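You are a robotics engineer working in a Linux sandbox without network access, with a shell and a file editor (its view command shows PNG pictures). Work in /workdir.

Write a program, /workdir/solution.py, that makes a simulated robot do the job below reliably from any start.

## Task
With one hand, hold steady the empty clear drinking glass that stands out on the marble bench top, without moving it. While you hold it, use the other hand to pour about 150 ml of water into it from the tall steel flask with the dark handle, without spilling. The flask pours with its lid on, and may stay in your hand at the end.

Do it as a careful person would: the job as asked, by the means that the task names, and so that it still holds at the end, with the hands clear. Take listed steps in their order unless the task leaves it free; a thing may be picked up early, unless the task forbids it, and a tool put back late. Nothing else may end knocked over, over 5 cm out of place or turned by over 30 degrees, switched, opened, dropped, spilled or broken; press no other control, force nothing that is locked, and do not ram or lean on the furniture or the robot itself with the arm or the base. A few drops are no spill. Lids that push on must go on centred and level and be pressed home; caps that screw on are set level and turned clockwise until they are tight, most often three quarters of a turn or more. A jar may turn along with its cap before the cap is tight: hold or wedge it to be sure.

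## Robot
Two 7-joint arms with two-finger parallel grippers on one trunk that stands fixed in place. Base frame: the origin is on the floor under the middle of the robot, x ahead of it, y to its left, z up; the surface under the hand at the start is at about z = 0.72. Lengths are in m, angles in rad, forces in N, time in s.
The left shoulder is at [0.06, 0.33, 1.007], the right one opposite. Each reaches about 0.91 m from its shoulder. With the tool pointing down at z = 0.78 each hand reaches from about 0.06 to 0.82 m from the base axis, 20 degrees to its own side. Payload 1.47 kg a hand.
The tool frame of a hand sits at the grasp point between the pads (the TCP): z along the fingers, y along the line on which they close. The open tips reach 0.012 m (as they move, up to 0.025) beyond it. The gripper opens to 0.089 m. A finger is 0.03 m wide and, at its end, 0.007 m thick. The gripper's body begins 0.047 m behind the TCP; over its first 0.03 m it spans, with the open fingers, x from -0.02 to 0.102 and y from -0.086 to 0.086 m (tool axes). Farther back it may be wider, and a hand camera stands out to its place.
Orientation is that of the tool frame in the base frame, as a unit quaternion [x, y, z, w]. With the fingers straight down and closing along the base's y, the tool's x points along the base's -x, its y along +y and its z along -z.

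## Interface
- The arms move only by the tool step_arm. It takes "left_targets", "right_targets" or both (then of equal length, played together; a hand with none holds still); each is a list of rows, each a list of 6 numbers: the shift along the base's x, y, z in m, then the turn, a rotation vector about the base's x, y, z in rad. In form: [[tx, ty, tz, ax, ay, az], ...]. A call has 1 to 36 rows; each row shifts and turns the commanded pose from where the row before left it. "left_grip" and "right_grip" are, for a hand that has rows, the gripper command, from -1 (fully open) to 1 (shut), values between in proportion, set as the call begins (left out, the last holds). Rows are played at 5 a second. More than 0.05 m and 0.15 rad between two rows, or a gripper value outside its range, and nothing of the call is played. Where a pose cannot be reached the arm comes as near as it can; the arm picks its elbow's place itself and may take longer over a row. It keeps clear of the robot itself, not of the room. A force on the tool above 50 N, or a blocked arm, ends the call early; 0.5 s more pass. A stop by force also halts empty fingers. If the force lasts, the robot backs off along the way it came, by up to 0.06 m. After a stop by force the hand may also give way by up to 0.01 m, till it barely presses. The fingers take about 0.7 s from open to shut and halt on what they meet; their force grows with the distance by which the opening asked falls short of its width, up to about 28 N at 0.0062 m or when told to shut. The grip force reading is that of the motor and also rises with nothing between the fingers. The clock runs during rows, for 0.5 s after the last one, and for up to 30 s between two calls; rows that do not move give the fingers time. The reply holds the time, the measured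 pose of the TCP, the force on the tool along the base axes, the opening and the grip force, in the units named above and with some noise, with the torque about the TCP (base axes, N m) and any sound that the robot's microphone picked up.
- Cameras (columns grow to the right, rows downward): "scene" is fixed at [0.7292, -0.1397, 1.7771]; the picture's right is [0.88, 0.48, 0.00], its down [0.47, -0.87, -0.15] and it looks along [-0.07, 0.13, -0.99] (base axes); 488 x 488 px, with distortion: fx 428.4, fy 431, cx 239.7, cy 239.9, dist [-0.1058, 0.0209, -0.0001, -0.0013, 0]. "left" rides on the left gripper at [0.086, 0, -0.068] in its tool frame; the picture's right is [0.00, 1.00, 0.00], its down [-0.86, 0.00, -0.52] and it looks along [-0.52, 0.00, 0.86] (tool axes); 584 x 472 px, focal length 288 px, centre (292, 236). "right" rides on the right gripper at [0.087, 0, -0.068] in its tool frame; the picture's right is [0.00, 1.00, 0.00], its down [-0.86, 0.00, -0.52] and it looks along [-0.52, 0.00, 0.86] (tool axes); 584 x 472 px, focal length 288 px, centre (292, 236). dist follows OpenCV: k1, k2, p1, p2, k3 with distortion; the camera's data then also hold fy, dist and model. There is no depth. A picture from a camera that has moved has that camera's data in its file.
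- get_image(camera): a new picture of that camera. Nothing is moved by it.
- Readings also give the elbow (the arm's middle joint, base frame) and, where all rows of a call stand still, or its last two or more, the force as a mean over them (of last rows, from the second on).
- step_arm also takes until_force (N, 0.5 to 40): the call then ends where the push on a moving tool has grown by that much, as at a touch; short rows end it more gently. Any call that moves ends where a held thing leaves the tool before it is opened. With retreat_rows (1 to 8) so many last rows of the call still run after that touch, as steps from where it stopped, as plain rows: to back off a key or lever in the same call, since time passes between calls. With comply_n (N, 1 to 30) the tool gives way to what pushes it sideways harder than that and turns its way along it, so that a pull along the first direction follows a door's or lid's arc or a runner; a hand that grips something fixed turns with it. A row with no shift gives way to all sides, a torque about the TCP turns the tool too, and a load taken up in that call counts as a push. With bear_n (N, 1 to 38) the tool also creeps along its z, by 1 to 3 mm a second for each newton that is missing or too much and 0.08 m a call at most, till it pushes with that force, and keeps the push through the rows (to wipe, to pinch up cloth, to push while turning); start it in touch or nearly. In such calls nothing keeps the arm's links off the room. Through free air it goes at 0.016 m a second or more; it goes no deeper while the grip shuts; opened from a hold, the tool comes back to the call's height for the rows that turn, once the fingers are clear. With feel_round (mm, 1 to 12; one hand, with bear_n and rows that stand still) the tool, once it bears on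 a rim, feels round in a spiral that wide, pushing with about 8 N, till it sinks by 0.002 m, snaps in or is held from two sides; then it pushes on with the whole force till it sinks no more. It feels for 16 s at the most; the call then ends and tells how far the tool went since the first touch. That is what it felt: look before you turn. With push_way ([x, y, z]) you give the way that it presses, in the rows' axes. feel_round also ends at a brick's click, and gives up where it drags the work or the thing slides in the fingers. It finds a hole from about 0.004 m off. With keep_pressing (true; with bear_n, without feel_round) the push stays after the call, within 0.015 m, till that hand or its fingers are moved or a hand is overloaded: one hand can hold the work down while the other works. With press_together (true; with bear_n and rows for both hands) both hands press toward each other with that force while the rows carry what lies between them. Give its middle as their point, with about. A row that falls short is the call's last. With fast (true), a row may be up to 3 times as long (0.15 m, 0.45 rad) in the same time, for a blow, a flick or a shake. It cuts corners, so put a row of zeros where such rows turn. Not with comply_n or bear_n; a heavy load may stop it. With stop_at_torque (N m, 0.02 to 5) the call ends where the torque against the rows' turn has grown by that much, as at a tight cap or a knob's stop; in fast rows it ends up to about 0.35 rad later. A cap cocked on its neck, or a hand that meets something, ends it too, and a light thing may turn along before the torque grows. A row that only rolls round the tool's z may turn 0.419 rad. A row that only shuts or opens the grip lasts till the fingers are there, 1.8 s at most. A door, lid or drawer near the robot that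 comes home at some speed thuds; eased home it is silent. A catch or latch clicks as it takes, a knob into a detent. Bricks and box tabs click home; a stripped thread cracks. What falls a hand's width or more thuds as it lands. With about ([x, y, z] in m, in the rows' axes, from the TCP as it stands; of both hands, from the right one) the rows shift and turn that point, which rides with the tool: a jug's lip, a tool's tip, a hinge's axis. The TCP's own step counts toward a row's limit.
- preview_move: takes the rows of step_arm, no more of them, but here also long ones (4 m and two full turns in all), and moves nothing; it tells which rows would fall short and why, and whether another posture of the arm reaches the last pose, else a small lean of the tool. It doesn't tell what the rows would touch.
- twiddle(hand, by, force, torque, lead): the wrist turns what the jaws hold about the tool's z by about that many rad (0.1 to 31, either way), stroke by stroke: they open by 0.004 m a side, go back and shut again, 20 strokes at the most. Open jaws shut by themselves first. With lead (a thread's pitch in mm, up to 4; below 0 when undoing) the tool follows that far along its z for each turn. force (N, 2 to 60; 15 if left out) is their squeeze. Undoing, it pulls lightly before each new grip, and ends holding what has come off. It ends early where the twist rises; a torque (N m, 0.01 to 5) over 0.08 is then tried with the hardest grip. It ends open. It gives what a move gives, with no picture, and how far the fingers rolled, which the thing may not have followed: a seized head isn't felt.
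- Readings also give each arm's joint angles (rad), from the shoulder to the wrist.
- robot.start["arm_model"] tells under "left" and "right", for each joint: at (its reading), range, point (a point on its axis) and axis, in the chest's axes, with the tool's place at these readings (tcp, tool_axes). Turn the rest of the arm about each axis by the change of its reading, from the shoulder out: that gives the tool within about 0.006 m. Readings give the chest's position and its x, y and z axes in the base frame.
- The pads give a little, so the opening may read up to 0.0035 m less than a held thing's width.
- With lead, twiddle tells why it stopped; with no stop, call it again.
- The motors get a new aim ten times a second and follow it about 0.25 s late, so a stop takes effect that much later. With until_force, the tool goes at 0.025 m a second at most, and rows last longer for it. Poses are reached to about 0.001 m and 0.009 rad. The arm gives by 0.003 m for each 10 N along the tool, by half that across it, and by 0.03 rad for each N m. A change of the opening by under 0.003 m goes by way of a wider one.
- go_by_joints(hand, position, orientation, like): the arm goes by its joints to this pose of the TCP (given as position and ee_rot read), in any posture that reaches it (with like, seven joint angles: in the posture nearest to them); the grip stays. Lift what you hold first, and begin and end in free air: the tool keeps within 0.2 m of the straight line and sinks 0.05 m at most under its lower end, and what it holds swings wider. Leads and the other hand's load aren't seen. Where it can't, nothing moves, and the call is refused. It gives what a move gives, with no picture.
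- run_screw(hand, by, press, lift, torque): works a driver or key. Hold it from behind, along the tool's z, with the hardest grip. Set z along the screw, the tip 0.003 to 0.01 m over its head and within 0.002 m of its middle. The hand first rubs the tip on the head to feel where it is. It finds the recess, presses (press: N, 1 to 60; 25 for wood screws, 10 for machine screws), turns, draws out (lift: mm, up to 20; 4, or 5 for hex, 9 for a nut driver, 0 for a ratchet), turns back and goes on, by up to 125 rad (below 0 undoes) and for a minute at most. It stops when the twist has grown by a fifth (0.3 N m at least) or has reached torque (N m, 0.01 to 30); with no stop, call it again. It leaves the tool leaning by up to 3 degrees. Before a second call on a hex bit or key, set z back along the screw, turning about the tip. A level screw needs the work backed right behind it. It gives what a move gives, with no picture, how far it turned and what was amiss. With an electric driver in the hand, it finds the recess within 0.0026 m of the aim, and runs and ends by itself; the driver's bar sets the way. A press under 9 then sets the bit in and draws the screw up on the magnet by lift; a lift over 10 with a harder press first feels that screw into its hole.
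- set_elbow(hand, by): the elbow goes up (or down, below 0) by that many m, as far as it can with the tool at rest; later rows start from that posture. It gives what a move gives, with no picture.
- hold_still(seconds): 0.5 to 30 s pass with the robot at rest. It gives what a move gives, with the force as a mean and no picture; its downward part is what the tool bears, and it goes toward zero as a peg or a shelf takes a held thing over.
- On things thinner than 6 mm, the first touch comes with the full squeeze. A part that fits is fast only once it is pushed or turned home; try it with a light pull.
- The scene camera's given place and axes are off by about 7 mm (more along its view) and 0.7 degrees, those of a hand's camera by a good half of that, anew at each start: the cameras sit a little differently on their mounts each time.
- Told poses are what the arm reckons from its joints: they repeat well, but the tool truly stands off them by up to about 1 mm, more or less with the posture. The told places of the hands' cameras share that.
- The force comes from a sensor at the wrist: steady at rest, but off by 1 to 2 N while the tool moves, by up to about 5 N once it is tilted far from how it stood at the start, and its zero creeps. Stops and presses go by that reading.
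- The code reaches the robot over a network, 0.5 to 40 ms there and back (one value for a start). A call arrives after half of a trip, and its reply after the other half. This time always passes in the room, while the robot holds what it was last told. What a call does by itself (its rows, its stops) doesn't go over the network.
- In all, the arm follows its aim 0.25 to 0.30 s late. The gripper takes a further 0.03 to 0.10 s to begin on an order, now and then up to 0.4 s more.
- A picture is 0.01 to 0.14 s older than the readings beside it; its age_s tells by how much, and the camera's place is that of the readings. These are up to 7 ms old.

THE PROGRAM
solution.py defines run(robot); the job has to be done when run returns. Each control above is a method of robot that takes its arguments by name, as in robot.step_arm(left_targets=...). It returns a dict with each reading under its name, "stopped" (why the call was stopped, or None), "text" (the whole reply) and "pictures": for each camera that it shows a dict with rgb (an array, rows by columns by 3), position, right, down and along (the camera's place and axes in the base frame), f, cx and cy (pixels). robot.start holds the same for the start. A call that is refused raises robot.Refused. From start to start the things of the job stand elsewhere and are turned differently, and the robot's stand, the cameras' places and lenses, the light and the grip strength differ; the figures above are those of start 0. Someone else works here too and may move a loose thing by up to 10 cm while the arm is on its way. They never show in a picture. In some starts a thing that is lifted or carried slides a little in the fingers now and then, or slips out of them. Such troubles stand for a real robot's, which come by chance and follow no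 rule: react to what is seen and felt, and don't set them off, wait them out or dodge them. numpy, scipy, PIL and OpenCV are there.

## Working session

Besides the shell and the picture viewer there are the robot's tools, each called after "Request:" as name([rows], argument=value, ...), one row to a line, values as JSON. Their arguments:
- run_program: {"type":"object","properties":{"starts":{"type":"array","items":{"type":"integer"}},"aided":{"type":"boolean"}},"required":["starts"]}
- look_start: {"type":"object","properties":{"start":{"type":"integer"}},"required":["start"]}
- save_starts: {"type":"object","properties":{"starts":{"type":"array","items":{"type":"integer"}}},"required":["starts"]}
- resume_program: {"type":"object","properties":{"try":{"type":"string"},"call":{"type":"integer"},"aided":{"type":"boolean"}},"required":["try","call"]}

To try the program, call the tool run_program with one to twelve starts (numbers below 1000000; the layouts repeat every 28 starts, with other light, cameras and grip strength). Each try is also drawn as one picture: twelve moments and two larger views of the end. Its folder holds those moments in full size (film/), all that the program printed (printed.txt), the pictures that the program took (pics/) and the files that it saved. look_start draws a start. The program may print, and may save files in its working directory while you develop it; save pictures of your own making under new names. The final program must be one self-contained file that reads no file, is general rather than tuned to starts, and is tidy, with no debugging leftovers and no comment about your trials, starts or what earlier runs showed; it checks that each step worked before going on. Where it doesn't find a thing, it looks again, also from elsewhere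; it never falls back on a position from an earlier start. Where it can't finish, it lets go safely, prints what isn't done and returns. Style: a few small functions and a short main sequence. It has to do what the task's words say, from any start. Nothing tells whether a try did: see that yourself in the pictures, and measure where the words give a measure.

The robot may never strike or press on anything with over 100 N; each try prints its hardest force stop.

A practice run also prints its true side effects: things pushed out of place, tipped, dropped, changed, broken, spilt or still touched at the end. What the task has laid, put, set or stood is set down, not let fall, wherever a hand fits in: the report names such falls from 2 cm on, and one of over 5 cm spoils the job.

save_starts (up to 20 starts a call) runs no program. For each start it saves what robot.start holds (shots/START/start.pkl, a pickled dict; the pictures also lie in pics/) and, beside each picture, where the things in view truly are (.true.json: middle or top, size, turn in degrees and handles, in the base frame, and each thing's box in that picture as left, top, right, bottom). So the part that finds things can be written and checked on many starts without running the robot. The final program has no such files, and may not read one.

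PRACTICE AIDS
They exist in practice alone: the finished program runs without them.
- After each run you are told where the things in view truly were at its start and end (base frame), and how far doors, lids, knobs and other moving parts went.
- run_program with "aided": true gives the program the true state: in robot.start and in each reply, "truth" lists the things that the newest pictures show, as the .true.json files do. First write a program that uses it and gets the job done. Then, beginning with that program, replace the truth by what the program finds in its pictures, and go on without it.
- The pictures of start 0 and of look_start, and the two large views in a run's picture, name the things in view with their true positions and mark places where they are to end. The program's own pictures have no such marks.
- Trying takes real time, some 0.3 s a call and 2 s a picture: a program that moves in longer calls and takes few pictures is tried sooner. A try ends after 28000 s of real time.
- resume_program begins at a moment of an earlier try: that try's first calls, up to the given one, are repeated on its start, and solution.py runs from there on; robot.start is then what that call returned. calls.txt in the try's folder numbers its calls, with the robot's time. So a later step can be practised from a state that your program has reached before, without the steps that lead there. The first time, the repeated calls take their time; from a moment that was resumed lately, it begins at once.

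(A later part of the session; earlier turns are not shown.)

View /workdir/dev/sheet0.png

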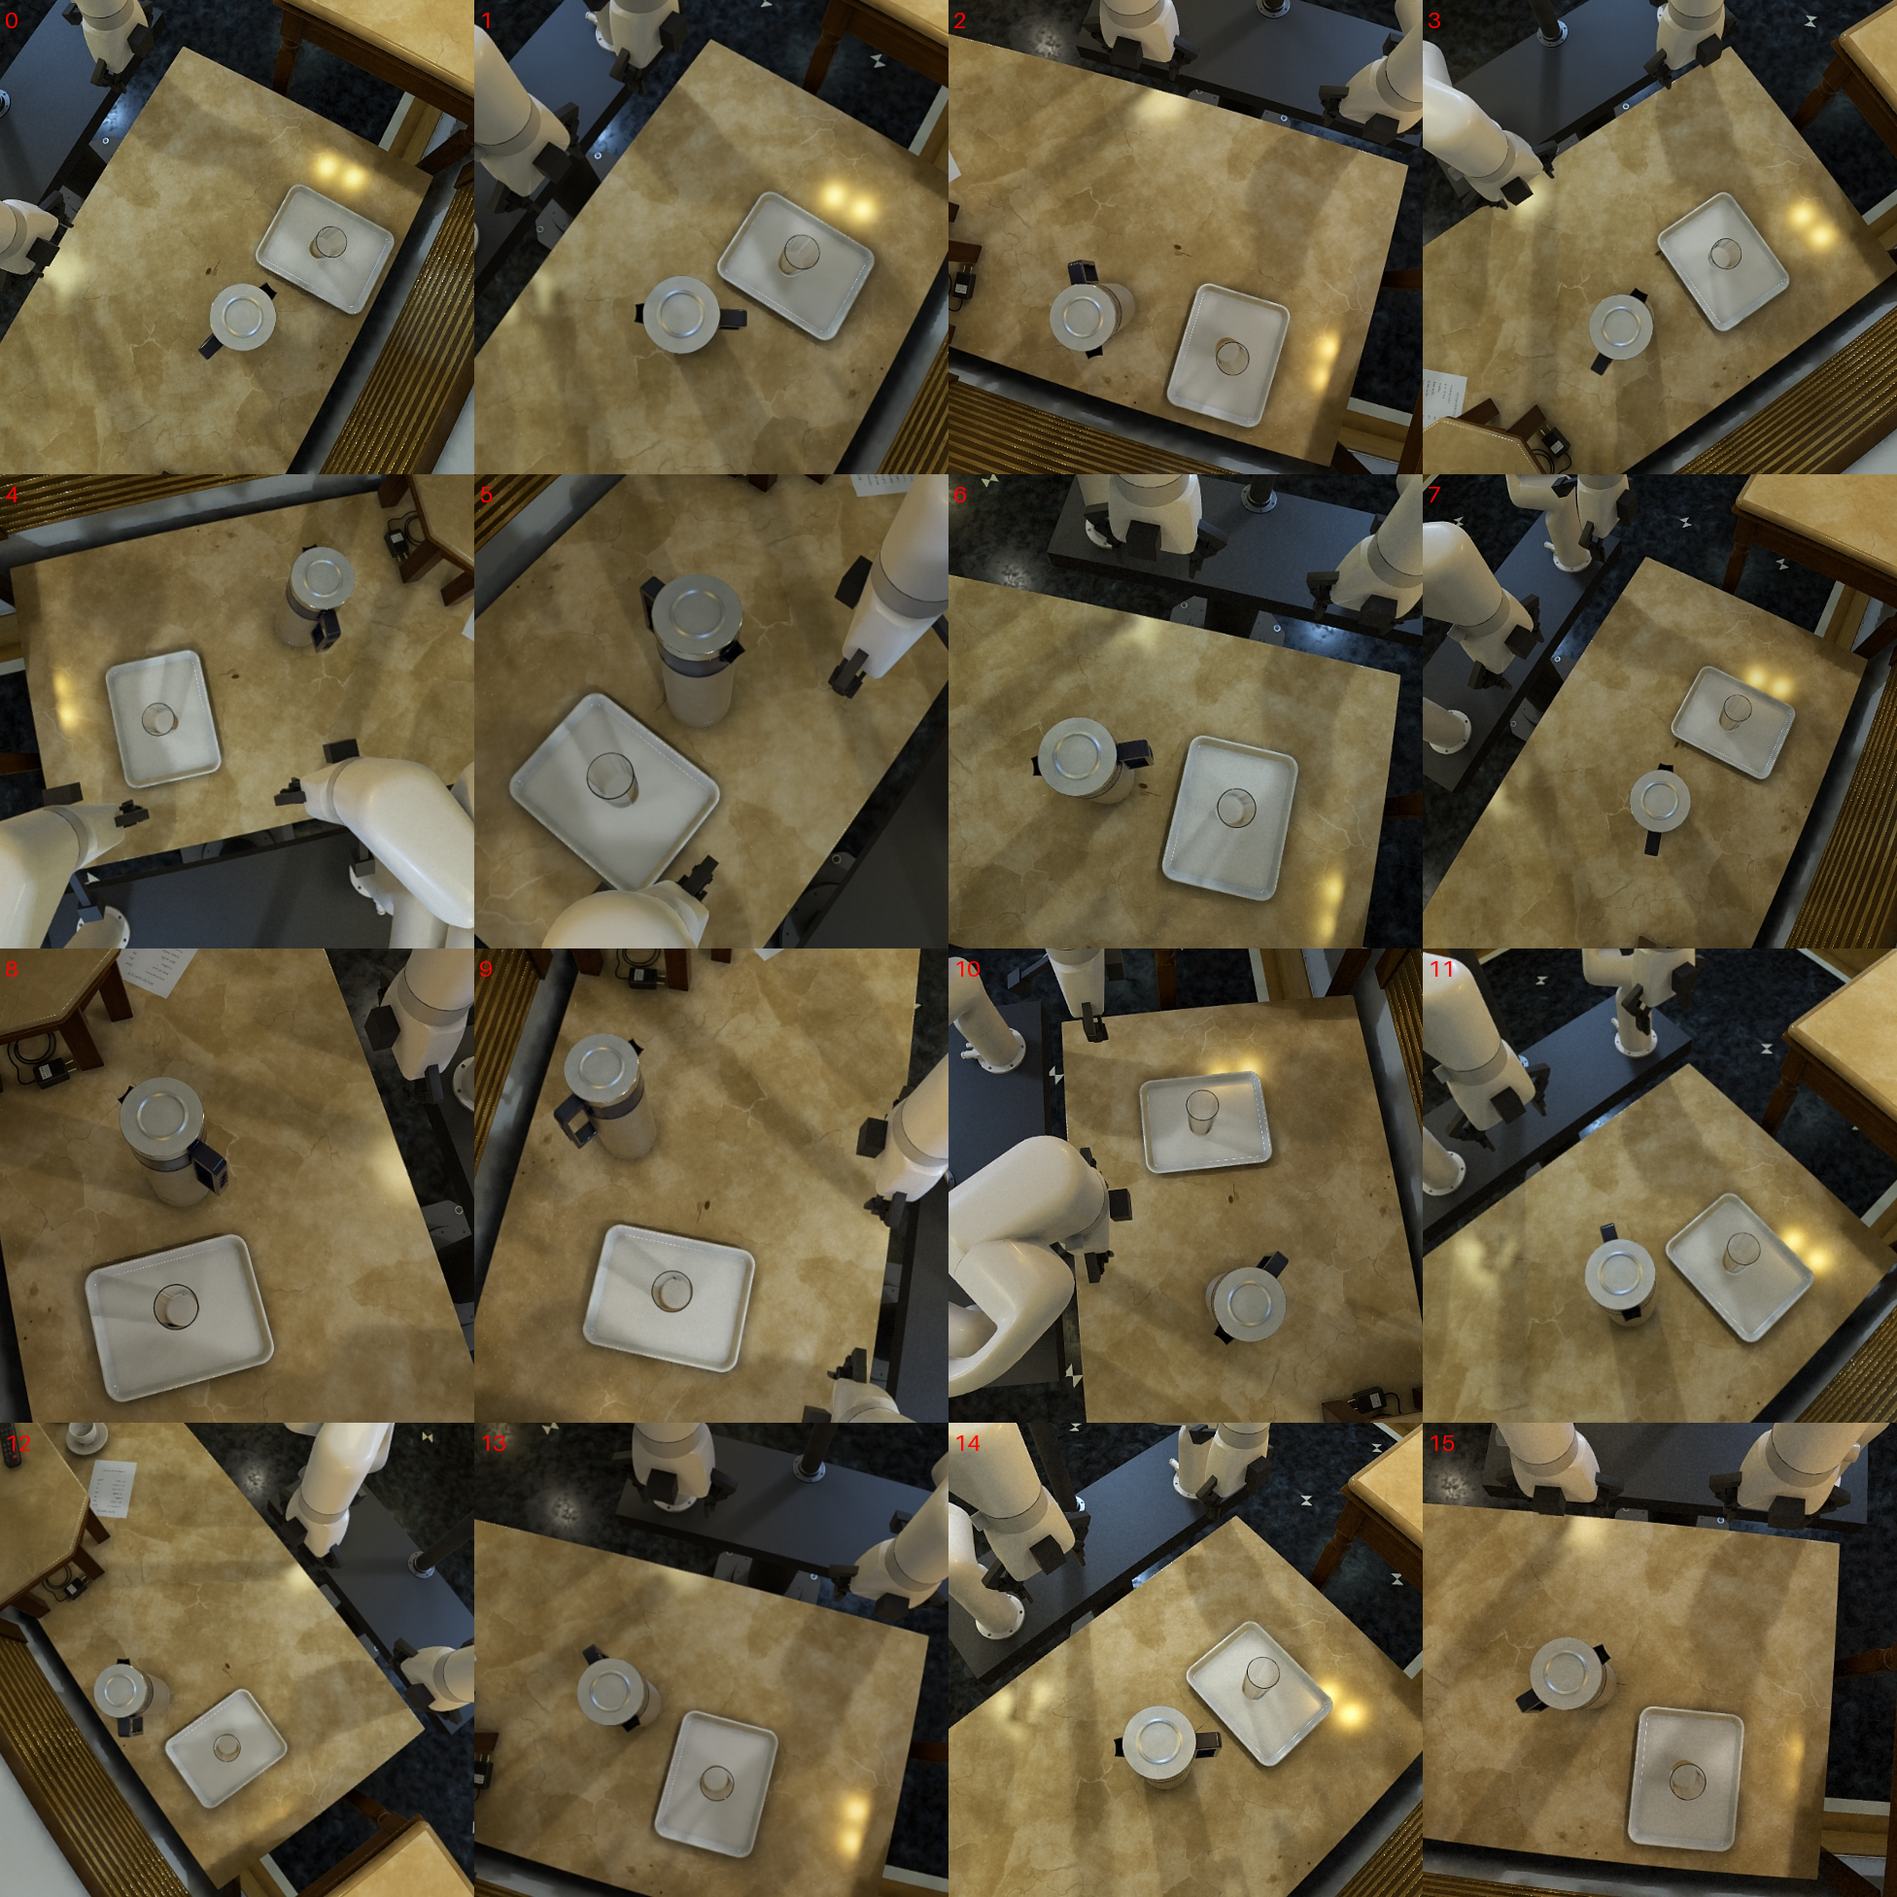

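View /workdir/dev/sheet1.png

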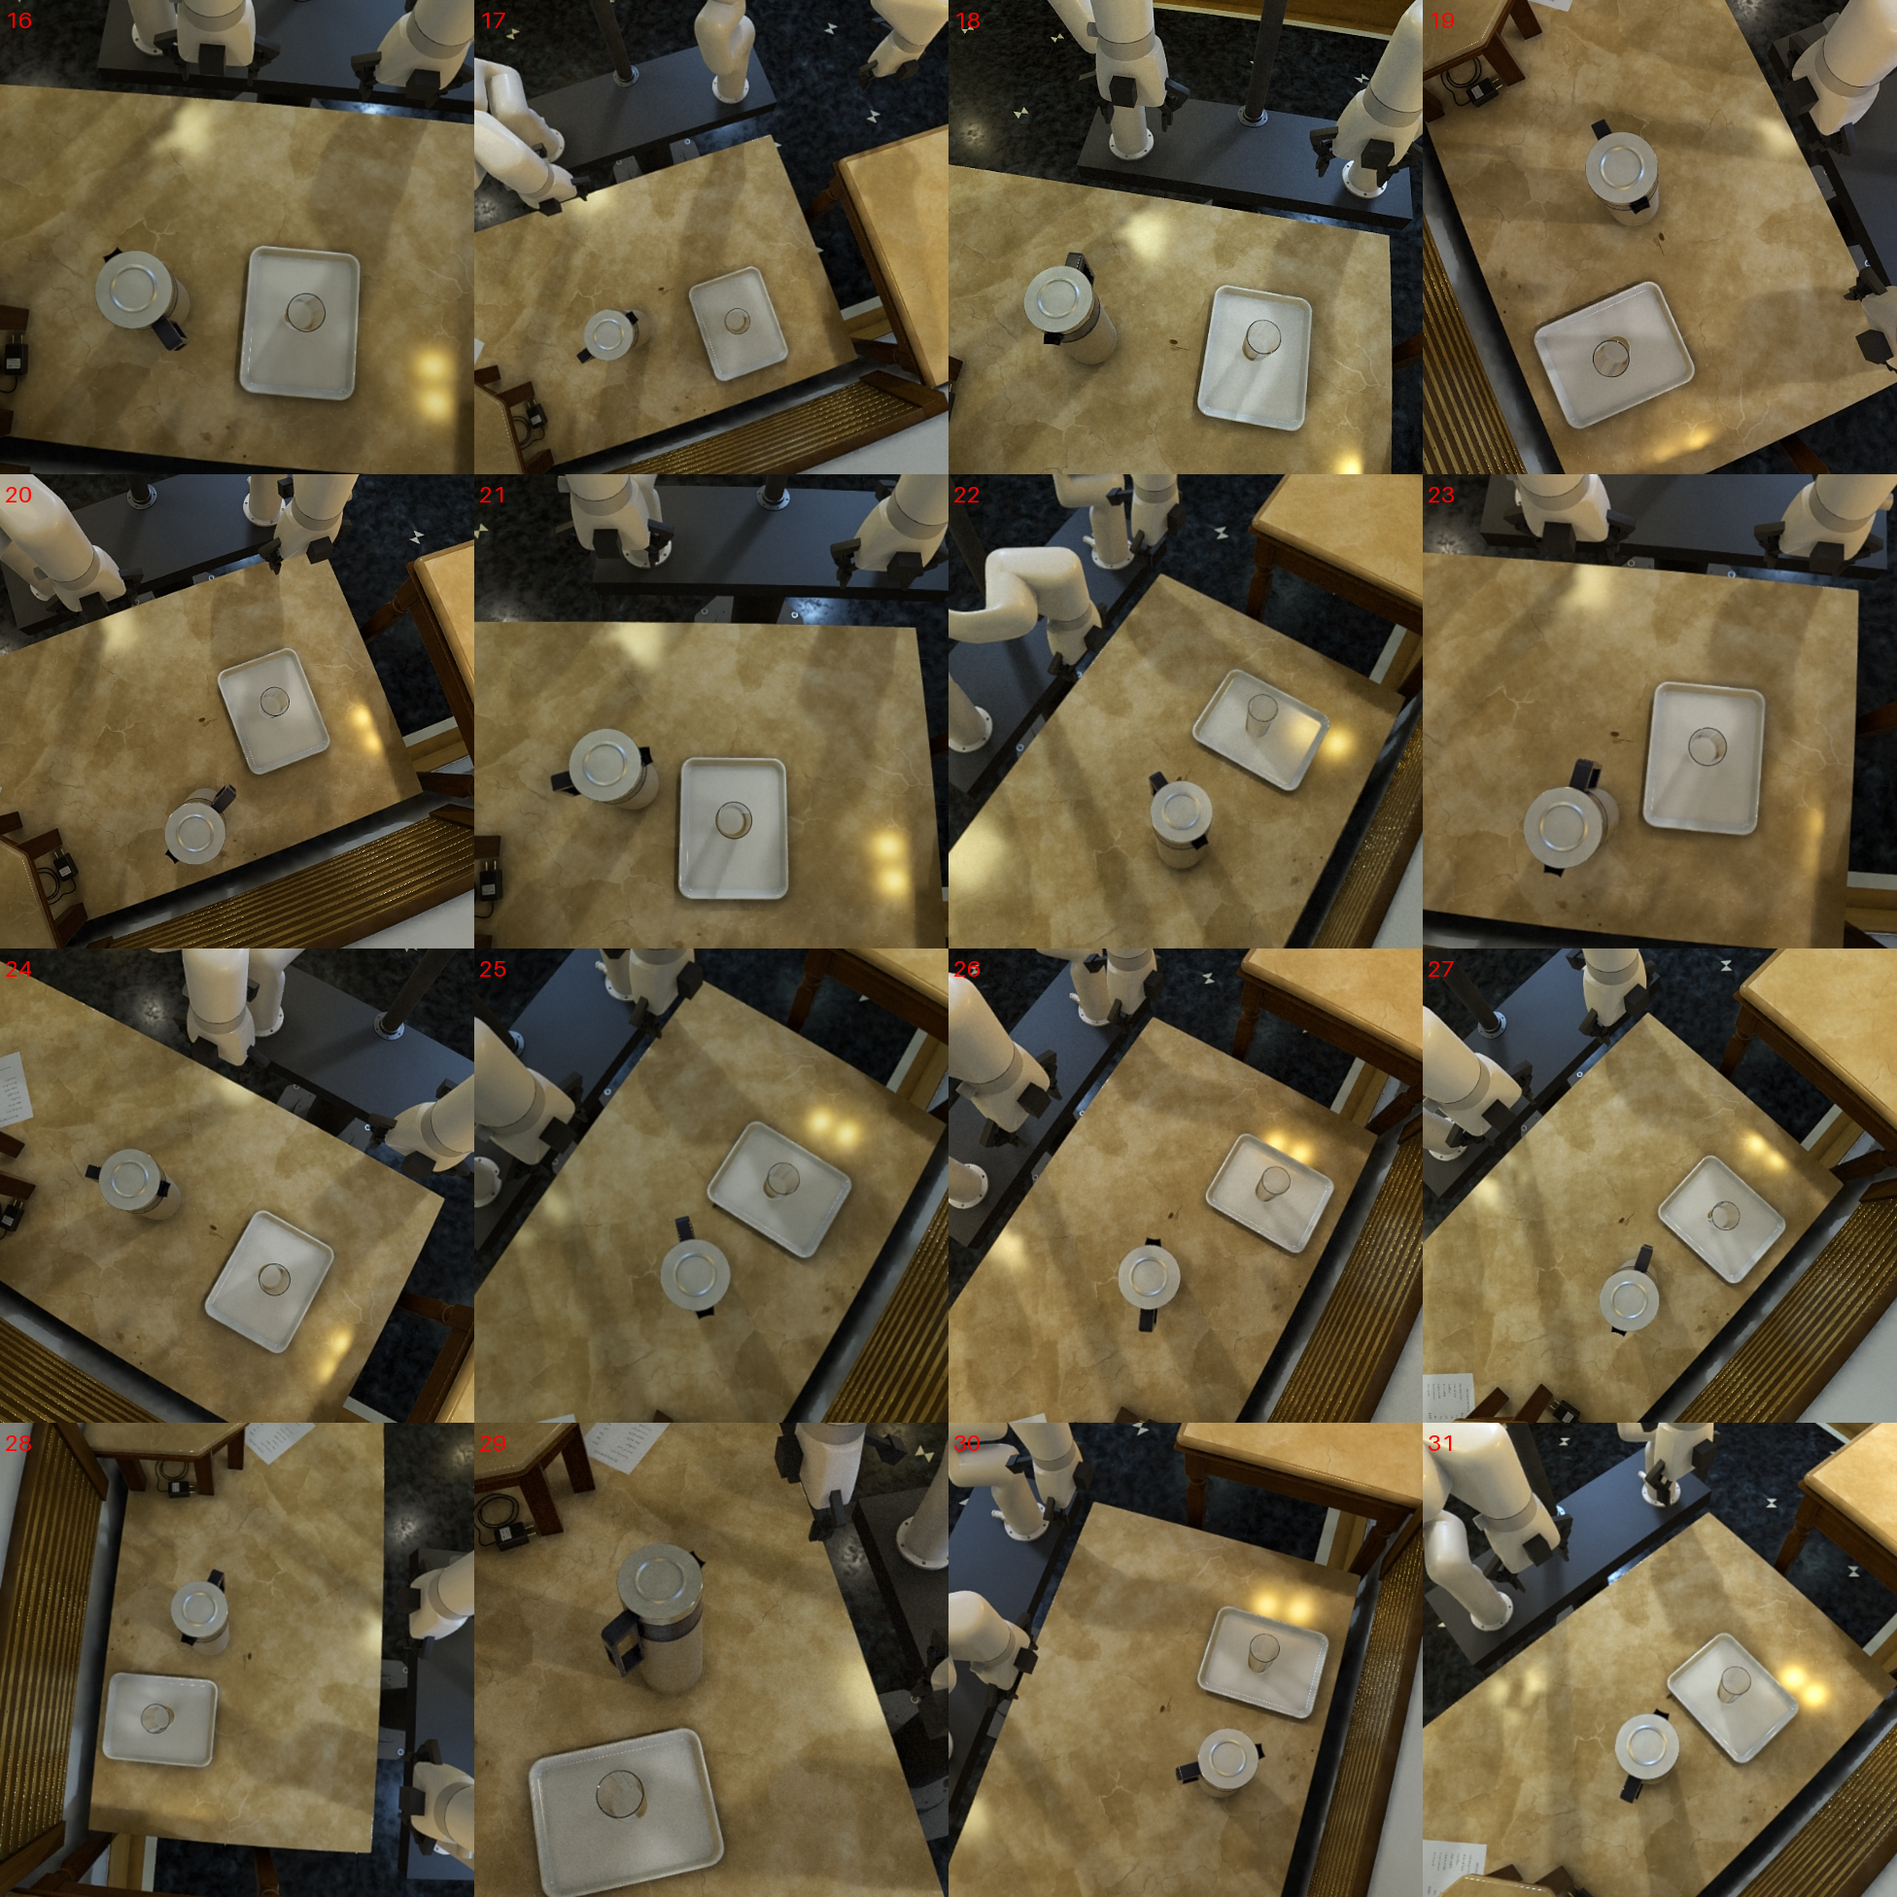

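```bash
cd /workdir; cat > dev/base.py <<'E'
import numpy as np, cv2, pickle, time
from scipy.spatial.transform import Rotation as Rot
UP=np.array([0,0,1.0])
def unit(v):
    v=np.asarray(v,float); return v/np.linalg.norm(v)
def heading(a): return np.array([np.cos(a),np.sin(a),0.0])
def rot(v): return Rot.from_rotvec(v).as_matrix()
def rotvec(R): return Rot.from_matrix(R).as_rotvec()
def tool_axes(yaw,pitch,flip=False):
    z=heading(yaw)*np.cos(pitch)-UP*np.sin(pitch)
    x=heading(yaw)*np.sin(pitch)+UP*np.cos(pitch)
    if flip: x=-x
    return np.column_stack([x,np.cross(z,x),z])
class Arm:
    def __init__(s,start,hand):
        m=start['arm_model'][hand]
        C=np.array(start['chest axes']).T; c=np.array(start['chest position'])
        s.at=np.array(m['at']); s.lo,s.hi=np.array(m['range']).T
        s.pts=np.array(m['point'])@C.T+c
        s.ax=np.array([unit(a) for a in m['axis']])@C.T
        s.tcp=C@m['tcp']+c; s.R=Rot.from_matrix(C@np.array(m['tool_axes']).T).as_matrix()
        s.K=[np.cross(np.eye(3),a) for a in s.ax]; s.K2=[k@k for k in s.K]
    def fk(s,q):
        R=np.eye(3); t=np.zeros(3); P=np.empty((7,3)); A=np.empty((7,3))
        d=q-s.at; sn=np.sin(d); cs=1-np.cos(d)
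        for i in range(7):
            P[i]=R@s.pts[i]+t; A[i]=R@s.ax[i]
            R=R@(np.eye(3)+sn[i]*s.K[i]+cs[i]*s.K2[i])
            t=P[i]-R@s.pts[i]
        return R@s.tcp+t,R@s.R,P,A
    def ik(s,p,R,q,n=60,margin=0.08):
        q=np.array(q,float)
        for _ in range(n):
            p0,R0,P,A=s.fk(q)
            e=np.r_[p-p0,0.3*rotvec(R@R0.T)]
            if np.linalg.norm(e)<5e-4: return q
            J=np.vstack([np.cross(A,p0-P).T,0.3*A.T])
            dq=J.T@np.linalg.solve(J@J.T+1e-3*np.eye(6),e)
            q=np.clip(q+dq*min(1,0.4/np.abs(dq).max()),s.lo+margin,s.hi-margin)
        return None
class Bot:
    def __init__(s,robot):
        s.r=robot; s.last=robot.start
        s.arm={h:Arm(robot.start,h) for h in('left','right')}
    def pose(s,h): return np.array(s.last[h+'_position']),Rot.from_quat(s.last[h+'_ee_rot']).as_matrix()
    def q(s,h): return np.array(s.last[h+'_joint angles'])
    def move(s,h,p,R=None,step=0.04,turn=0.12,**kw):
        p0,R0=s.pose(h); R=R0 if R is None else R
        d=np.array(p)-p0; w=rotvec(R@R0.T)
        n=int(max(np.linalg.norm(d)/step,np.linalg.norm(w)/turn))+1
        rows=[list(np.r_[d,w]/n)]*n
        while rows:
            s.last=s.r.step_arm(**{h+'_targets':rows[:36]},**kw); rows=rows[36:]
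            if s.last['stopped']: print('stopped',s.last['stopped']); break
        return s.last
    def joints(s,h,p,R,like=None):
        kw={} if like is None else {'like':[float(x) for x in like]}
        s.last=s.r.go_by_joints(hand=h,position=[float(x) for x in p],orientation=[float(x) for x in Rot.from_matrix(R).as_quat()],**kw)
        return s.last
    def pic(s,c):
        return s.r.get_image(camera=c)['pictures'][c]
E
cat > dev/e1.py <<'E'
def run(robot):
    b=Bot(robot)
    T={t['name']:t for t in robot.start['truth']}
    print(robot.start['truth'])
    f=np.array(T['flask lid']['centre']); g=np.array(T['drinking glass']['centre'])
    D=np.radians
    def look(h,tgt,yaw,pitch,dist):
        R=tool_axes(D(yaw),D(pitch)); al=R@[-.52,0,.856]
        p=tgt-al*dist-R@[.086,0,-.068]
        try:
            r=b.joints(h,p,R); print(r['text'])
            r=robot.get_image(camera=h); print(r.keys())
        except robot.Refused as e: print('ref',e)
    c=np.r_[f[:2],0.9]
    look('right',c,0,-15,0.36)
    look('right',c+[0,-0.05,0.06],-17,-25,0.22)
    look('right',c+[0,0,0.06],40,-10,0.3)
    look('right',c+[0,0,0.06],70,-10,0.3)
    look('left',g,-10,0,0.25)
    look('left',c+[0,0.05,0.1],-50,0,0.2)
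    look('left',c+[0,0.05,0.1],-80,0,0.2)
    r=b.move('left',b.pose('left')[0]+[0,0,0.02]); print(r['text'],r.keys(),r['pictures'].keys())
    print(robot.hold_still(seconds=1)['text'])
    print(robot.preview_move(left_targets=[[0.5,0,0,0,0,0]]))
E
cat dev/base.py dev/e1.py > solution.py
```

```text
(no output)
```

Request:
run_program(starts=[0], aided=true)

```text
start 0: the program ran to its end; ended at 35 s after 17 calls; force stops 0; side effects: none; picture: runs/003_start0/film.png
truly, at the start (base frame, m): drinking glass middle [0.855, 0.081, 0.79], turned -90.0 degrees; steel flask middle [0.749, -0.169, 0.866], turned -107.0 degrees; flask lid middle [0.754, -0.154, 1.012], turned -107.0 degrees
truly, at the end (base frame, m): drinking glass middle [0.855, 0.081, 0.79], turned -90.0 degrees; steel flask middle [0.749, -0.169, 0.866], turned -107.0 degrees; flask lid middle [0.754, -0.154, 1.012], turned -107.0 degrees; white tray middle [0.866, 0.088, 0.729], turned -90.0 degrees; mains adapter middle [0.873, -0.584, 0.734], turned -82.0 degrees
h', 'left_grip_force', 'left_joint angles', 'left_elbow', 'right_position', 'right_ee_rot', 'right_wrist_force', 'right_moment', 'right_width', 'right_grip_force', 'right_joint angles', 'right_elbow', "left joints allow a turn about the tool's z of", 'the left forearm leant on something, up to 56 N', 'chest position', 'chest axes', 'hardest press of base, trunk or arm so far', 'stops so far', 'stopped in row 1 (left hand)', 'truth', 'pictures']) dict_keys([])
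clock: 35.4
left_position: [0.7343, -0.0072, 1.0119]
left_ee_rot: [0.555, -0.445, 0.536, 0.455]
left_wrist_force: [0.8, -0.3, 0.3]
left_mean force: [0.79, -0.3, 0.33]
left_moment: [0.09, 0.02, -0.07]
left_width: 0.0888
left_grip_force: 0.0
left_joint angles: [-0.543, 1.45, 1.484, 1.436, 0.232, 0.499, -1.665]
left_elbow: [0.3369, 0.4358, 1.0372]
right_position: [0.6864, -0.3404, 0.9963]
right_ee_rot: [0.527, 0.369, 0.627, -0.44]
right_wrist_force: [-0.2, -0.9, -2.6]
right_mean force: [-0.07, -0.84, -2.67]
right_moment: [0.22, -0.01, 0.04]
right_width: 0.0888
right_grip_force: 0.1
right_joint angles: [-0.698, 0.782, 0.36, 1.587, 1.456, 1.581, -2.318]
right_elbow: [0.2571, -0.4711, 1.1799]
the left forearm leant on something, up to 13 N
chest position: [-0.0002, -0.0003, 1.007]
chest axes: [[1.0, 0.0, 0.0003], [0.0, 1.0, 0.0001], [-0.0003, -0.0001, 1.0]]
hardest press of base, trunk or arm so far: 56 N
stops so far: 2
{'stopped': None, 'text': 'left hand would fall short: row 1 (row 1: the arm is stretched; short by 0.414 m and 0.0 rad; no clear posture reaches the last pose from here)', 'left hand would fall short': 'row 1 (row 1: the arm is stretched; short by 0.414 m and 0.0 rad; no clear posture reaches the last pose from here)', 'truth': [{'name': 'drinking glass', 'centre': [0.855, 0.081, 0.79], 'size': [0.071, 0.071, 0.132], 'yaw': -90.0, 'tilt': 0, 'foot_top_z': [0.724, 0.856]}, {'name': 'steel flask', 'centre': [0.749, -0.169, 0.866], 'size': [0.18, 0.114, 0.292], 'yaw': -107.0, 'tilt': 0, 'foot_top_z': [0.72, 1.012], 'handles': [[0.725, -0.249, 0.933]]}, {'name': 'flask lid', 'centre': [0.754, -0.154, 1.012], 'size': [0.117, 0.117, 0.044], 'yaw': -107.0, 'tilt': 0, 'foot_top_z': [0.99, 1.034]}, {'name': 'white tray', 'centre': [0.866, 0.088, 0.729], 'size': [0.231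, 0.297, 0.019], 'yaw': -90.0, 'tilt': 0, 'foot_top_z': [0.72, 0.739]}, {'name': 'mains adapter', 'centre': [0.873, -0.584, 0.734], 'size': [0.042, 0.081, 0.028], 'yaw': -82.0, 'tilt': 0, 'foot_top_z': [0.72, 0.748]}], 'pictures': {}}
```

```bash
cd /workdir/runs/003_start0; ls . pics film; cat calls.txt | cut -c1-200; grep -v "^chest\|_width\|grip_force\|ee_rot" printed.txt | cut -c1-300 | head -130
```

```text
.:
calls.txt
film
film.png
pics
printed.txt
solution.py

film:
00_0s.png
01_0s.png
02_10s.png
03_10s.png
04_16s.png
05_16s.png
06_22s.png
07_22s.png
08_31s.png
09_31s.png
10_35s.png
11_35s.png

pics:
000_left.json
000_left.png
000_right.json
000_right.png
000_scene.json
000_scene.png
002_right.json
002_right.png
005_right.json
005_right.png
008_right.json
008_right.png
011_right.json
011_right.png
013_left.json
013_left.png
016_left.json
016_left.png
018_left.json
018_left.png
1 2.8 s go_by_joints
2 2.8 s get_image
3 10.3 s go_by_joints
4 10.3 s get_image
5 15.6 s go_by_joints
6 15.6 s get_image
7 22.4 s go_by_joints
8 22.4 s get_image
9 26.1 s go_by_joints
10 26.1 s get_image
11 30.8 s go_by_joints
12 30.9 s get_image
13 32.9 s go_by_joints
14 32.9 s get_image
15 33.9 s step_arm
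16 35.4 s hold_still
17 35.4 s preview_move
[{'name': 'drinking glass', 'centre': [0.855, 0.081, 0.79], 'size': [0.071, 0.071, 0.132], 'yaw': -90.0, 'tilt': 0, 'foot_top_z': [0.724, 0.856]}, {'name': 'steel flask', 'centre': [0.749, -0.169, 0.866], 'size': [0.18, 0.114, 0.292], 'yaw': -107.0, 'tilt': 0, 'foot_top_z': [0.72, 1.012], 'handles':
clock: 2.8
left_position: [0.3675, 0.1348, 1.101]
left_wrist_force: [0.2, 0.3, 0.3]
left_moment: [-0.05, 0.04, 0.0]
left_joint angles: [1.227, -0.449, -0.504, 2.025, -0.211, 1.517, -2.367]
left_elbow: [0.055, 0.4189, 1.291]
right_position: [0.4954, -0.1537, 0.9352]
right_wrist_force: [-0.2, -0.4, -1.2]
right_moment: [-0.18, -0.26, 0.03]
right_joint angles: [1.709, 0.449, -0.869, 2.719, -2.217, 1.492, -3.026]
right_elbow: [0.0781, -0.168, 1.2562]
dict_keys(['stopped', 'text', 'taken', 'truth', 'pictures'])
clock: 10.3
left_position: [0.3675, 0.1348, 1.101]
left_wrist_force: [0.4, -0.1, 0.2]
left_moment: [0.01, 0.06, 0.01]
left_joint angles: [1.227, -0.449, -0.504, 2.025, -0.211, 1.517, -2.367]
left_elbow: [0.055, 0.4189, 1.291]
right_position: [0.638, -0.1682, 0.9345]
right_wrist_force: [0.0, 0.3, -1.3]
right_moment: [-0.22, -0.3, -0.11]
right_joint angles: [0.791, 0.689, -0.201, 2.164, -2.236, 1.723, 2.976]
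right_elbow: [0.2262, -0.1771, 1.2008]
dict_keys(['stopped', 'text', 'taken', 'truth', 'pictures'])
clock: 15.6
left_position: [0.3675, 0.1348, 1.101]
left_wrist_force: [-0.1, 0.1, 0.3]
left_moment: [-0.01, -0.01, 0.0]
left_joint angles: [1.227, -0.449, -0.504, 2.025, -0.211, 1.517, -2.367]
left_elbow: [0.055, 0.4189, 1.291]
right_position: [0.6015, -0.2811, 0.9961]
right_wrist_force: [0.1, -0.5, -2.1]
right_moment: [0.04, -0.23, 0.1]
right_joint angles: [1.539, -1.372, -1.576, 2.337, 1.798, 0.318, 3.054]
right_elbow: [0.1039, -0.619, 1.065]
dict_keys(['stopped', 'text', 'taken', 'truth', 'pictures'])
clock: 22.4
left_position: [0.3675, 0.1347, 1.101]
left_wrist_force: [0.2, -0.1, 0.0]
left_moment: [0.01, 0.03, 0.0]
left_joint angles: [1.227, -0.449, -0.504, 2.025, -0.211, 1.517, -2.367]
left_elbow: [0.055, 0.4189, 1.291]
right_position: [0.6865, -0.3403, 0.9961]
right_wrist_force: [0.0, -1.3, -2.8]
right_moment: [0.22, -0.02, 0.07]
right_joint angles: [-0.698, 0.782, 0.36, 1.587, 1.456, 1.581, -2.318]
right_elbow: [0.2571, -0.4711, 1.1799]
dict_keys(['stopped', 'text', 'taken', 'truth', 'pictures'])
clock: 26.1
left_position: [0.711, 0.1061, 0.8335]
left_wrist_force: [-0.2, -0.5, 0.1]
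left_moment: [0.05, 0.04, 0.1]
left_joint angles: [0.82, 0.799, -0.431, 1.974, -2.775, 1.08, -3.002]
left_elbow: [0.2421, 0.1669, 1.177]
right_position: [0.6866, -0.3402, 0.9961]
right_wrist_force: [0.2, -0.6, -2.9]
right_moment: [0.26, -0.04, 0.07]
right_joint angles: [-0.698, 0.782, 0.36, 1.587, 1.456, 1.581, -2.318]
right_elbow: [0.2571, -0.4711, 1.1799]
dict_keys(['stopped', 'text', 'taken', 'truth', 'pictures'])
clock: 30.8
left_position: [0.6878, -0.024, 1.0182]
left_wrist_force: [0.2, -0.2, 0.0]
left_moment: [0.04, 0.01, 0.03]
left_joint angles: [-0.559, 1.532, 1.573, 1.957, 0.012, -0.525, -1.543]
left_elbow: [0.336, 0.44, 1.0181]
right_position: [0.6866, -0.3402, 0.9961]
right_wrist_force: [-0.4, -0.5, -2.2]
right_moment: [0.17, 0.01, -0.02]
right_joint angles: [-0.698, 0.782, 0.36, 1.587, 1.456, 1.581, -2.318]
right_elbow: [0.2571, -0.4711, 1.1799]
dict_keys(['stopped', 'text', 'taken', 'truth', 'pictures'])
clock: 32.9
left_position: [0.7356, -0.0067, 1.0132]
left_wrist_force: [0.2, -0.3, 0.3]
left_moment: [0.08, 0.03, 0.01]
left_joint angles: [-0.543, 1.452, 1.487, 1.433, 0.225, 0.497, -1.682]
left_elbow: [0.3369, 0.4358, 1.0372]
right_position: [0.6864, -0.3403, 0.9963]
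right_wrist_force: [0.3, -1.1, -2.5]
right_moment: [0.2, -0.02, 0.1]
right_joint angles: [-0.698, 0.782, 0.36, 1.587, 1.456, 1.581, -2.318]
right_elbow: [0.2571, -0.4711, 1.1799]
the left forearm leant on something, up to 14 N
stops so far: 1
stopped (left hand): the arm was blocked; the commanded pose is now the measured one
dict_keys(['stopped', 'text', 'taken', 'truth', 'pictures'])
stopped stopped in row 1 (left hand): the arm was blocked (forearm on something outside); the commanded pose is now the measured one
clock: 33.9
left_position: [0.7343, -0.0072, 1.0119]
left_wrist_force: [1.0, -0.3, 0.3]
left_moment: [0.09, 0.03, -0.1]
left_joint angles: [-0.543, 1.452, 1.484, 1.436, 0.232, 0.499, -1.665]
left_elbow: [0.3369, 0.4358, 1.0372]
right_position: [0.6863, -0.3404, 0.9963]
right_wrist_force: [-0.2, -0.7, -2.8]
right_moment: [0.24, -0.02, 0.02]
right_joint angles: [-0.698, 0.782, 0.36, 1.587, 1.456, 1.581, -2.318]
right_elbow: [0.2571, -0.4711, 1.1799]
left joints allow a turn about the tool's z of: [2.094, -5.061]
the left forearm leant on something, up to 56 N
hardest press of base, trunk or arm so far: 56 N
stops so far: 2
clock: 35.4
left_position: [0.7343, -0.0072, 1.0119]
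left_wrist_force: [0.8, -0.3, 0.3]
left_mean force: [0.79, -0.3, 0.33]
left_moment: [0.09, 0.02, -0.07]
left_joint angles: [-0.543, 1.45, 1.484, 1.436, 0.232, 0.499, -1.665]
left_elbow: [0.3369, 0.4358, 1.0372]
right_position: [0.6864, -0.3404, 0.9963]
right_wrist_force: [-0.2, -0.9, -2.6]
right_mean force: [-0.07, -0.84, -2.67]
right_moment: [0.22, -0.01, 0.04]
right_joint angles: [-0.698, 0.782, 0.36, 1.587, 1.456, 1.581, -2.318]
right_elbow: [0.2571, -0.4711, 1.1799]
the left forearm leant on something, up to 13 N
hardest press of base, trunk or arm so far: 56 N
stops so far: 2
{'stopped': None, 'text': 'left hand would fall short: row 1 (row 1: the arm is stretched; short by 0.414 m and 0.0 rad; no clear posture reaches the last pose from here)', 'left hand would fall short': 'row 1 (row 1: the arm is stretched; short by 0.414 m and 0.0 rad; no clear posture reaches the l
```

View /workdir/runs/003_start0/film.png

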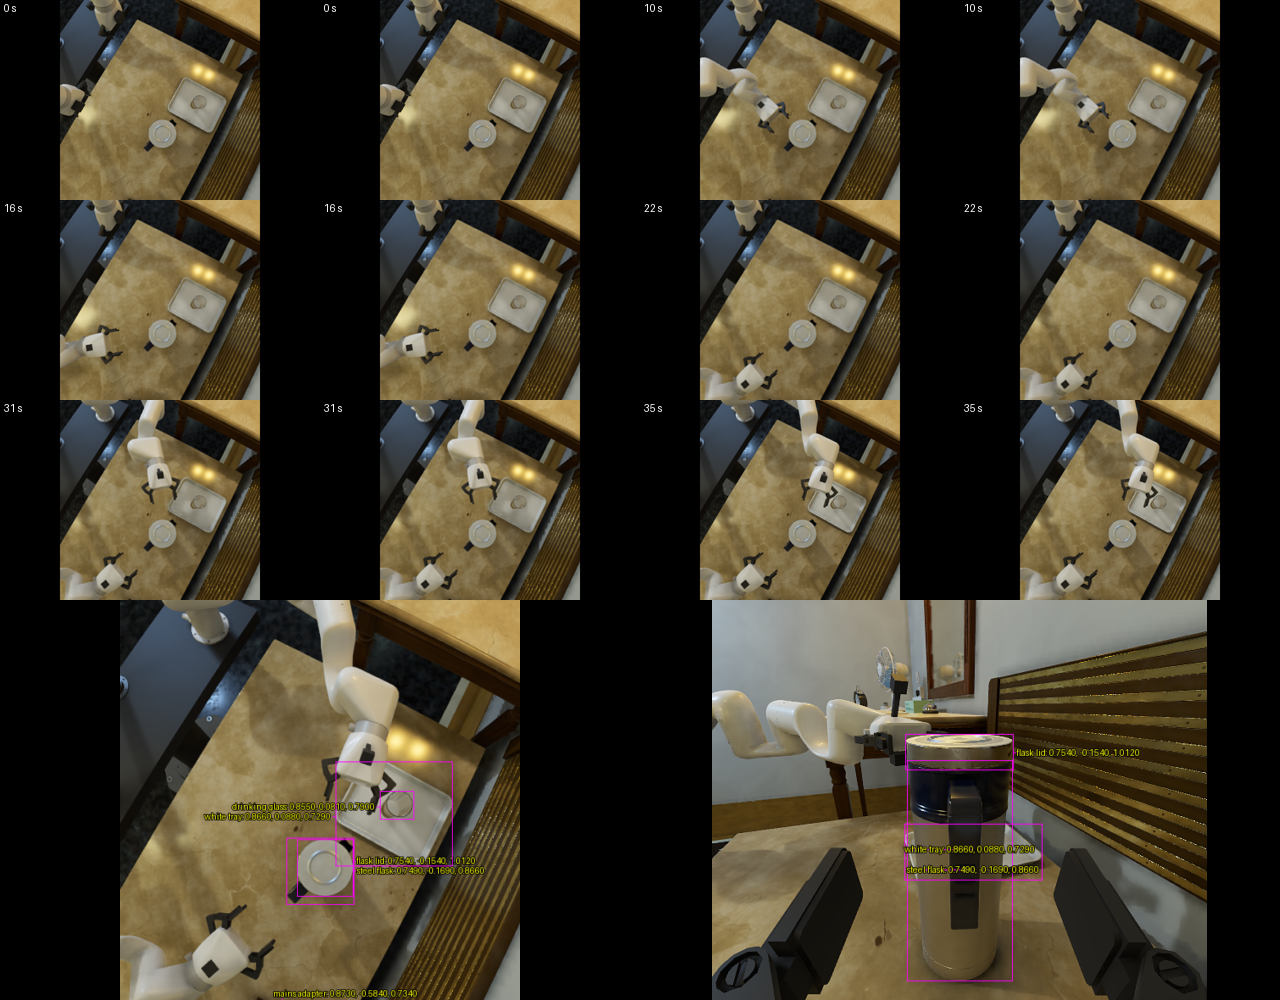

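```bash
cd /workdir; cat > dev/mont.py <<'E'
import sys
from PIL import Image,ImageDraw
out,cols,sc=sys.argv[1],int(sys.argv[2]),float(sys.argv[3]); fs=sys.argv[4:]
ims=[Image.open(f).convert('RGB') for f in fs]
ims=[i.resize((int(i.width*sc),int(i.height*sc)),Image.LANCZOS) for i in ims]
w=max(i.width for i in ims);h=max(i.height for i in ims)
M=Image.new('RGB',(w*cols,h*((len(ims)+cols-1)//cols)))
for k,(i,f) in enumerate(zip(ims,fs)):
    ImageDraw.Draw(i).text((3,3),f[-34:],fill='red',font_size=13); M.paste(i,(w*(k%cols),h*(k//cols)))
M.save(out)
E
cd runs/003_start0/pics; python3 /workdir/dev/mont.py /workdir/dev/m.png 3 1 002_right.png 005_right.png 008_right.png 011_right.png 013_left.png 016_left.png 018_left.png
```

```text
(no output)
```

View /workdir/dev/m.png

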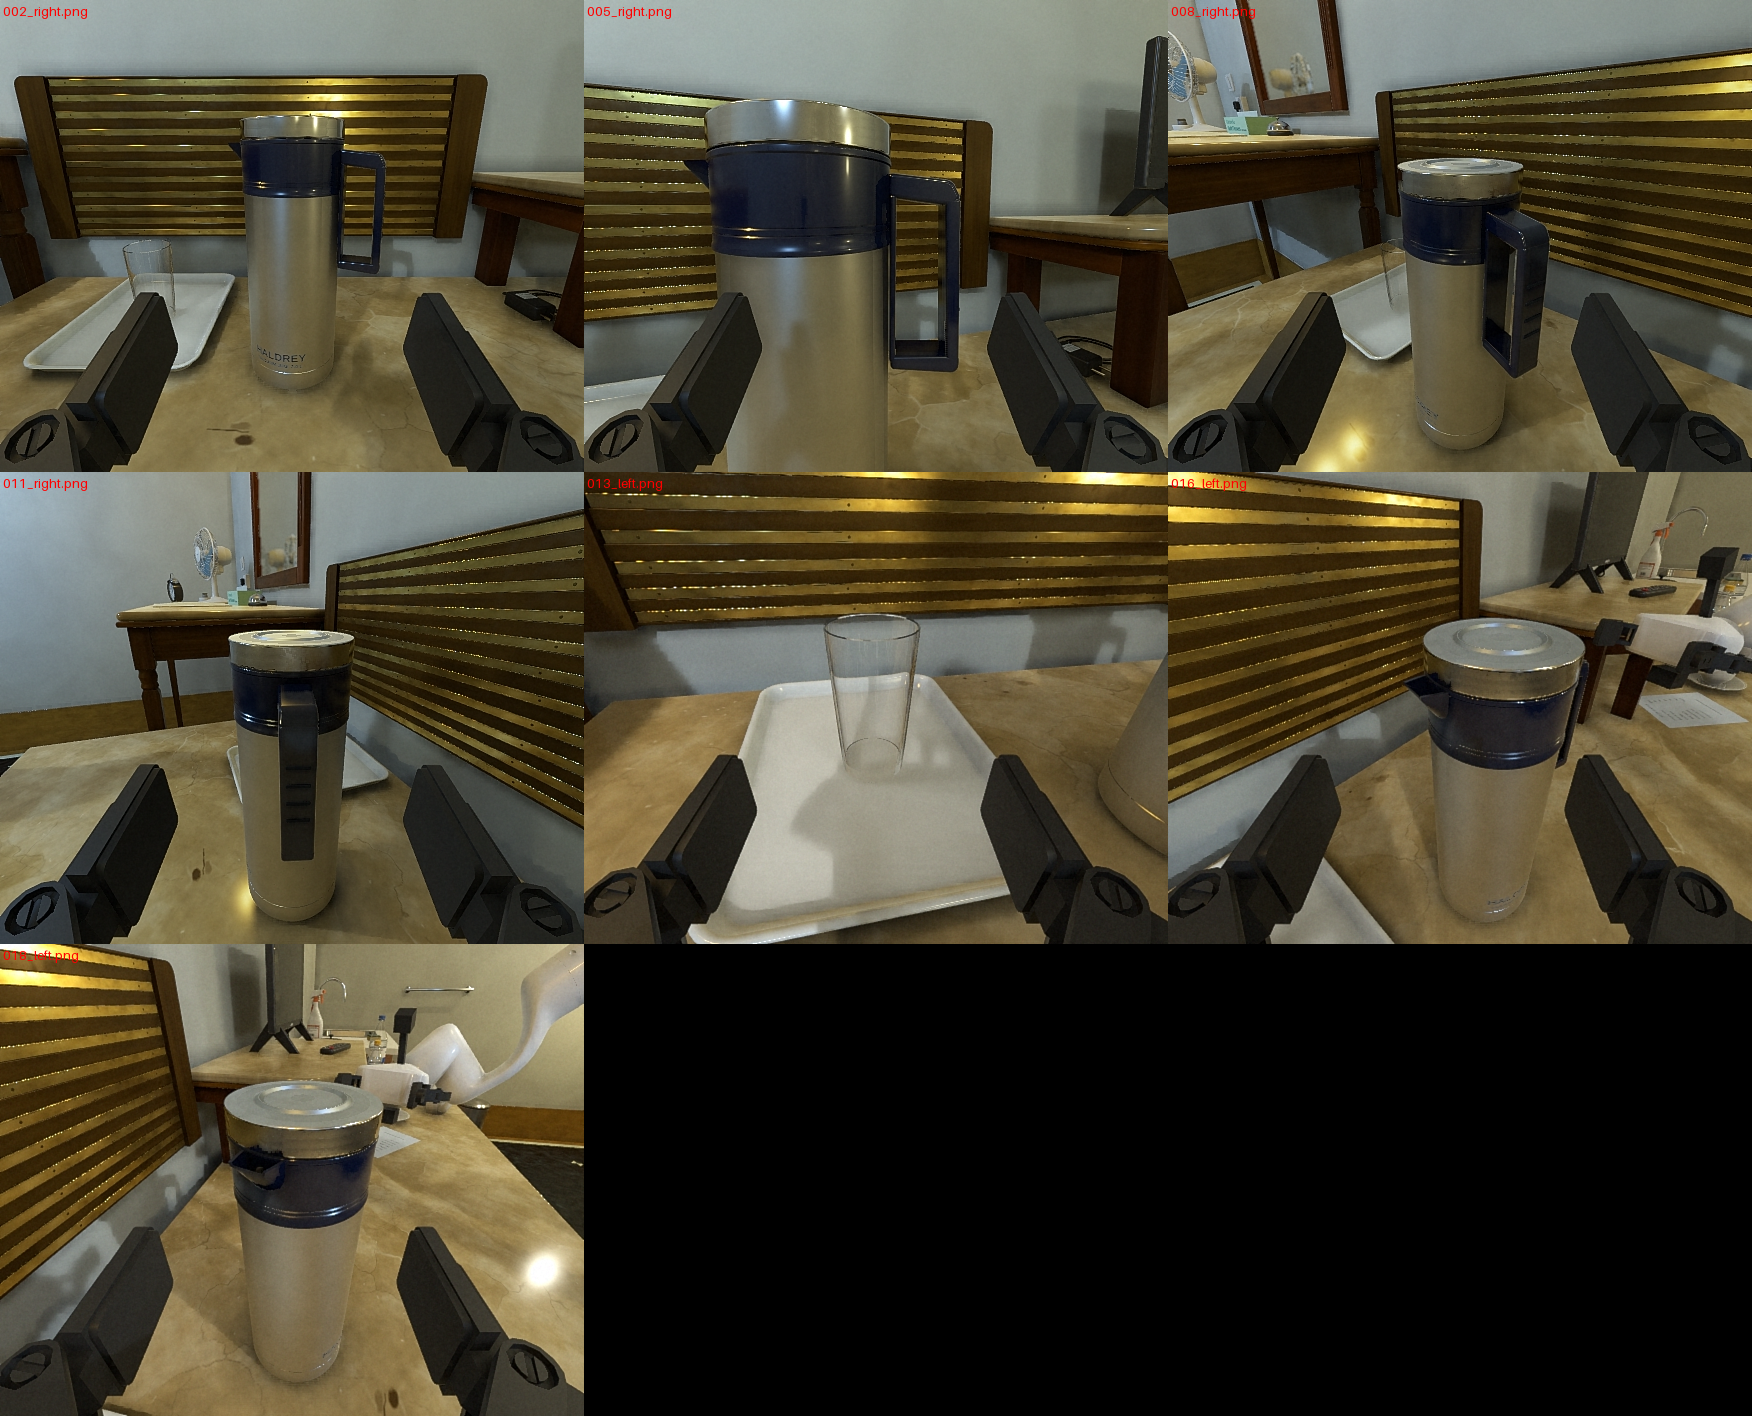

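```bash
cd /workdir; cat > dev/cam.py <<'E'
import json,numpy as np,cv2
from PIL import Image
def load(f):
    c=json.load(open(f.replace('.png','.json'))); c={k:(np.array(v) if isinstance(v,list) else v) for k,v in c.items()}
    c['rgb']=np.array(Image.open(f).convert('RGB')); return c
def project(c,P):
    d=np.asarray(P,float)-c['position']; z=d@c['along']; x=d@c['right']/z; y=d@c['down']/z
    if 'dist' in c:
        k1,k2,p1,p2,k3=c['dist']; r=x*x+y*y; g=1+r*(k1+r*(k2+r*k3))
        x,y=x*g+2*p1*x*y+p2*(r+2*x*x),y*g+p1*(r+2*y*y)+2*p2*x*y
    return np.stack([c['cx']+c['f']*x,c['cy']+c.get('fy',c['f'])*y],-1)
def rect(c,o,u,v,ur,vr,res,grid=0.01,gamma=0.6,lab=2):
    U=np.arange(ur[0],ur[1],res);V=np.arange(vr[1],vr[0],-res)
    P=np.array(o)+U[None,:,None]*np.array(u)+V[:,None,None]*np.array(v)
    m=project(c,P).astype(np.float32)
    im=cv2.remap(c['rgb'],m[...,0],m[...,1],cv2.INTER_CUBIC)
    im=(255*(im/255.)**gamma).astype(np.uint8)
    ov=im.copy()
    for k in range(int(np.ceil(ur[0]/grid)),int(ur[1]/grid)+1):
        x=int(round((k*grid-ur[0])/res)); cv2.line(ov,(x,0),(x,9999),(0,255,0),1)
        if k%lab==0: cv2.putText(im,f'{k*grid*1000:.0f}',(x,12),0,0.4,(255,0,0)); cv2.putText(ov,f'{k*grid*1000:.0f}',(x,12),0,0.4,(255,0,0))
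    for k in range(int(np.ceil(vr[0]/grid)),int(vr[1]/grid)+1):
        y=int(round((vr[1]-k*grid)/res)); cv2.line(ov,(0,y),(9999,y),(0,255,0),1)
        if k%lab==0: cv2.putText(im,f'{k*grid*1000:.0f}',(0,y),0,0.4,(255,0,0)); cv2.putText(ov,f'{k*grid*1000:.0f}',(0,y),0,0.4,(255,0,0))
    return cv2.addWeighted(im,0.8,ov,0.2,0)
E
cat > dev/r1.py <<'E'
from cam import *
d='../runs/003_start0/pics/'
a=np.radians(-107);h=np.array([np.cos(a),np.sin(a),0]);s=np.array([-h[1],h[0],0]);o=np.array([.754,-.154,.72])
A=rect(load(d+'005_right.png'),o,h,[0,0,1],(-.09,.125),(-0.01,.33),0.0004)
B=rect(load(d+'011_right.png'),o+h*.105,s,[0,0,1],(-.05,.05),(-0.01,.33),0.0004)
C=rect(load(d+'018_left.png'),o-h*.073,s,[0,0,1],(-.05,.05),(-0.01,.33),0.0004)
a=np.radians(-100)
G=rect(load(d+'013_left.png'),[.855,.081,.72],[np.cos(a),np.sin(a),0],[0,0,1],(-.06,.06),(-0.01,.33),0.0004)
Image.fromarray(np.hstack([A,B,C,G])).save('m.png')
E
cd dev; python3 r1.py
```

```text
(no output)
```

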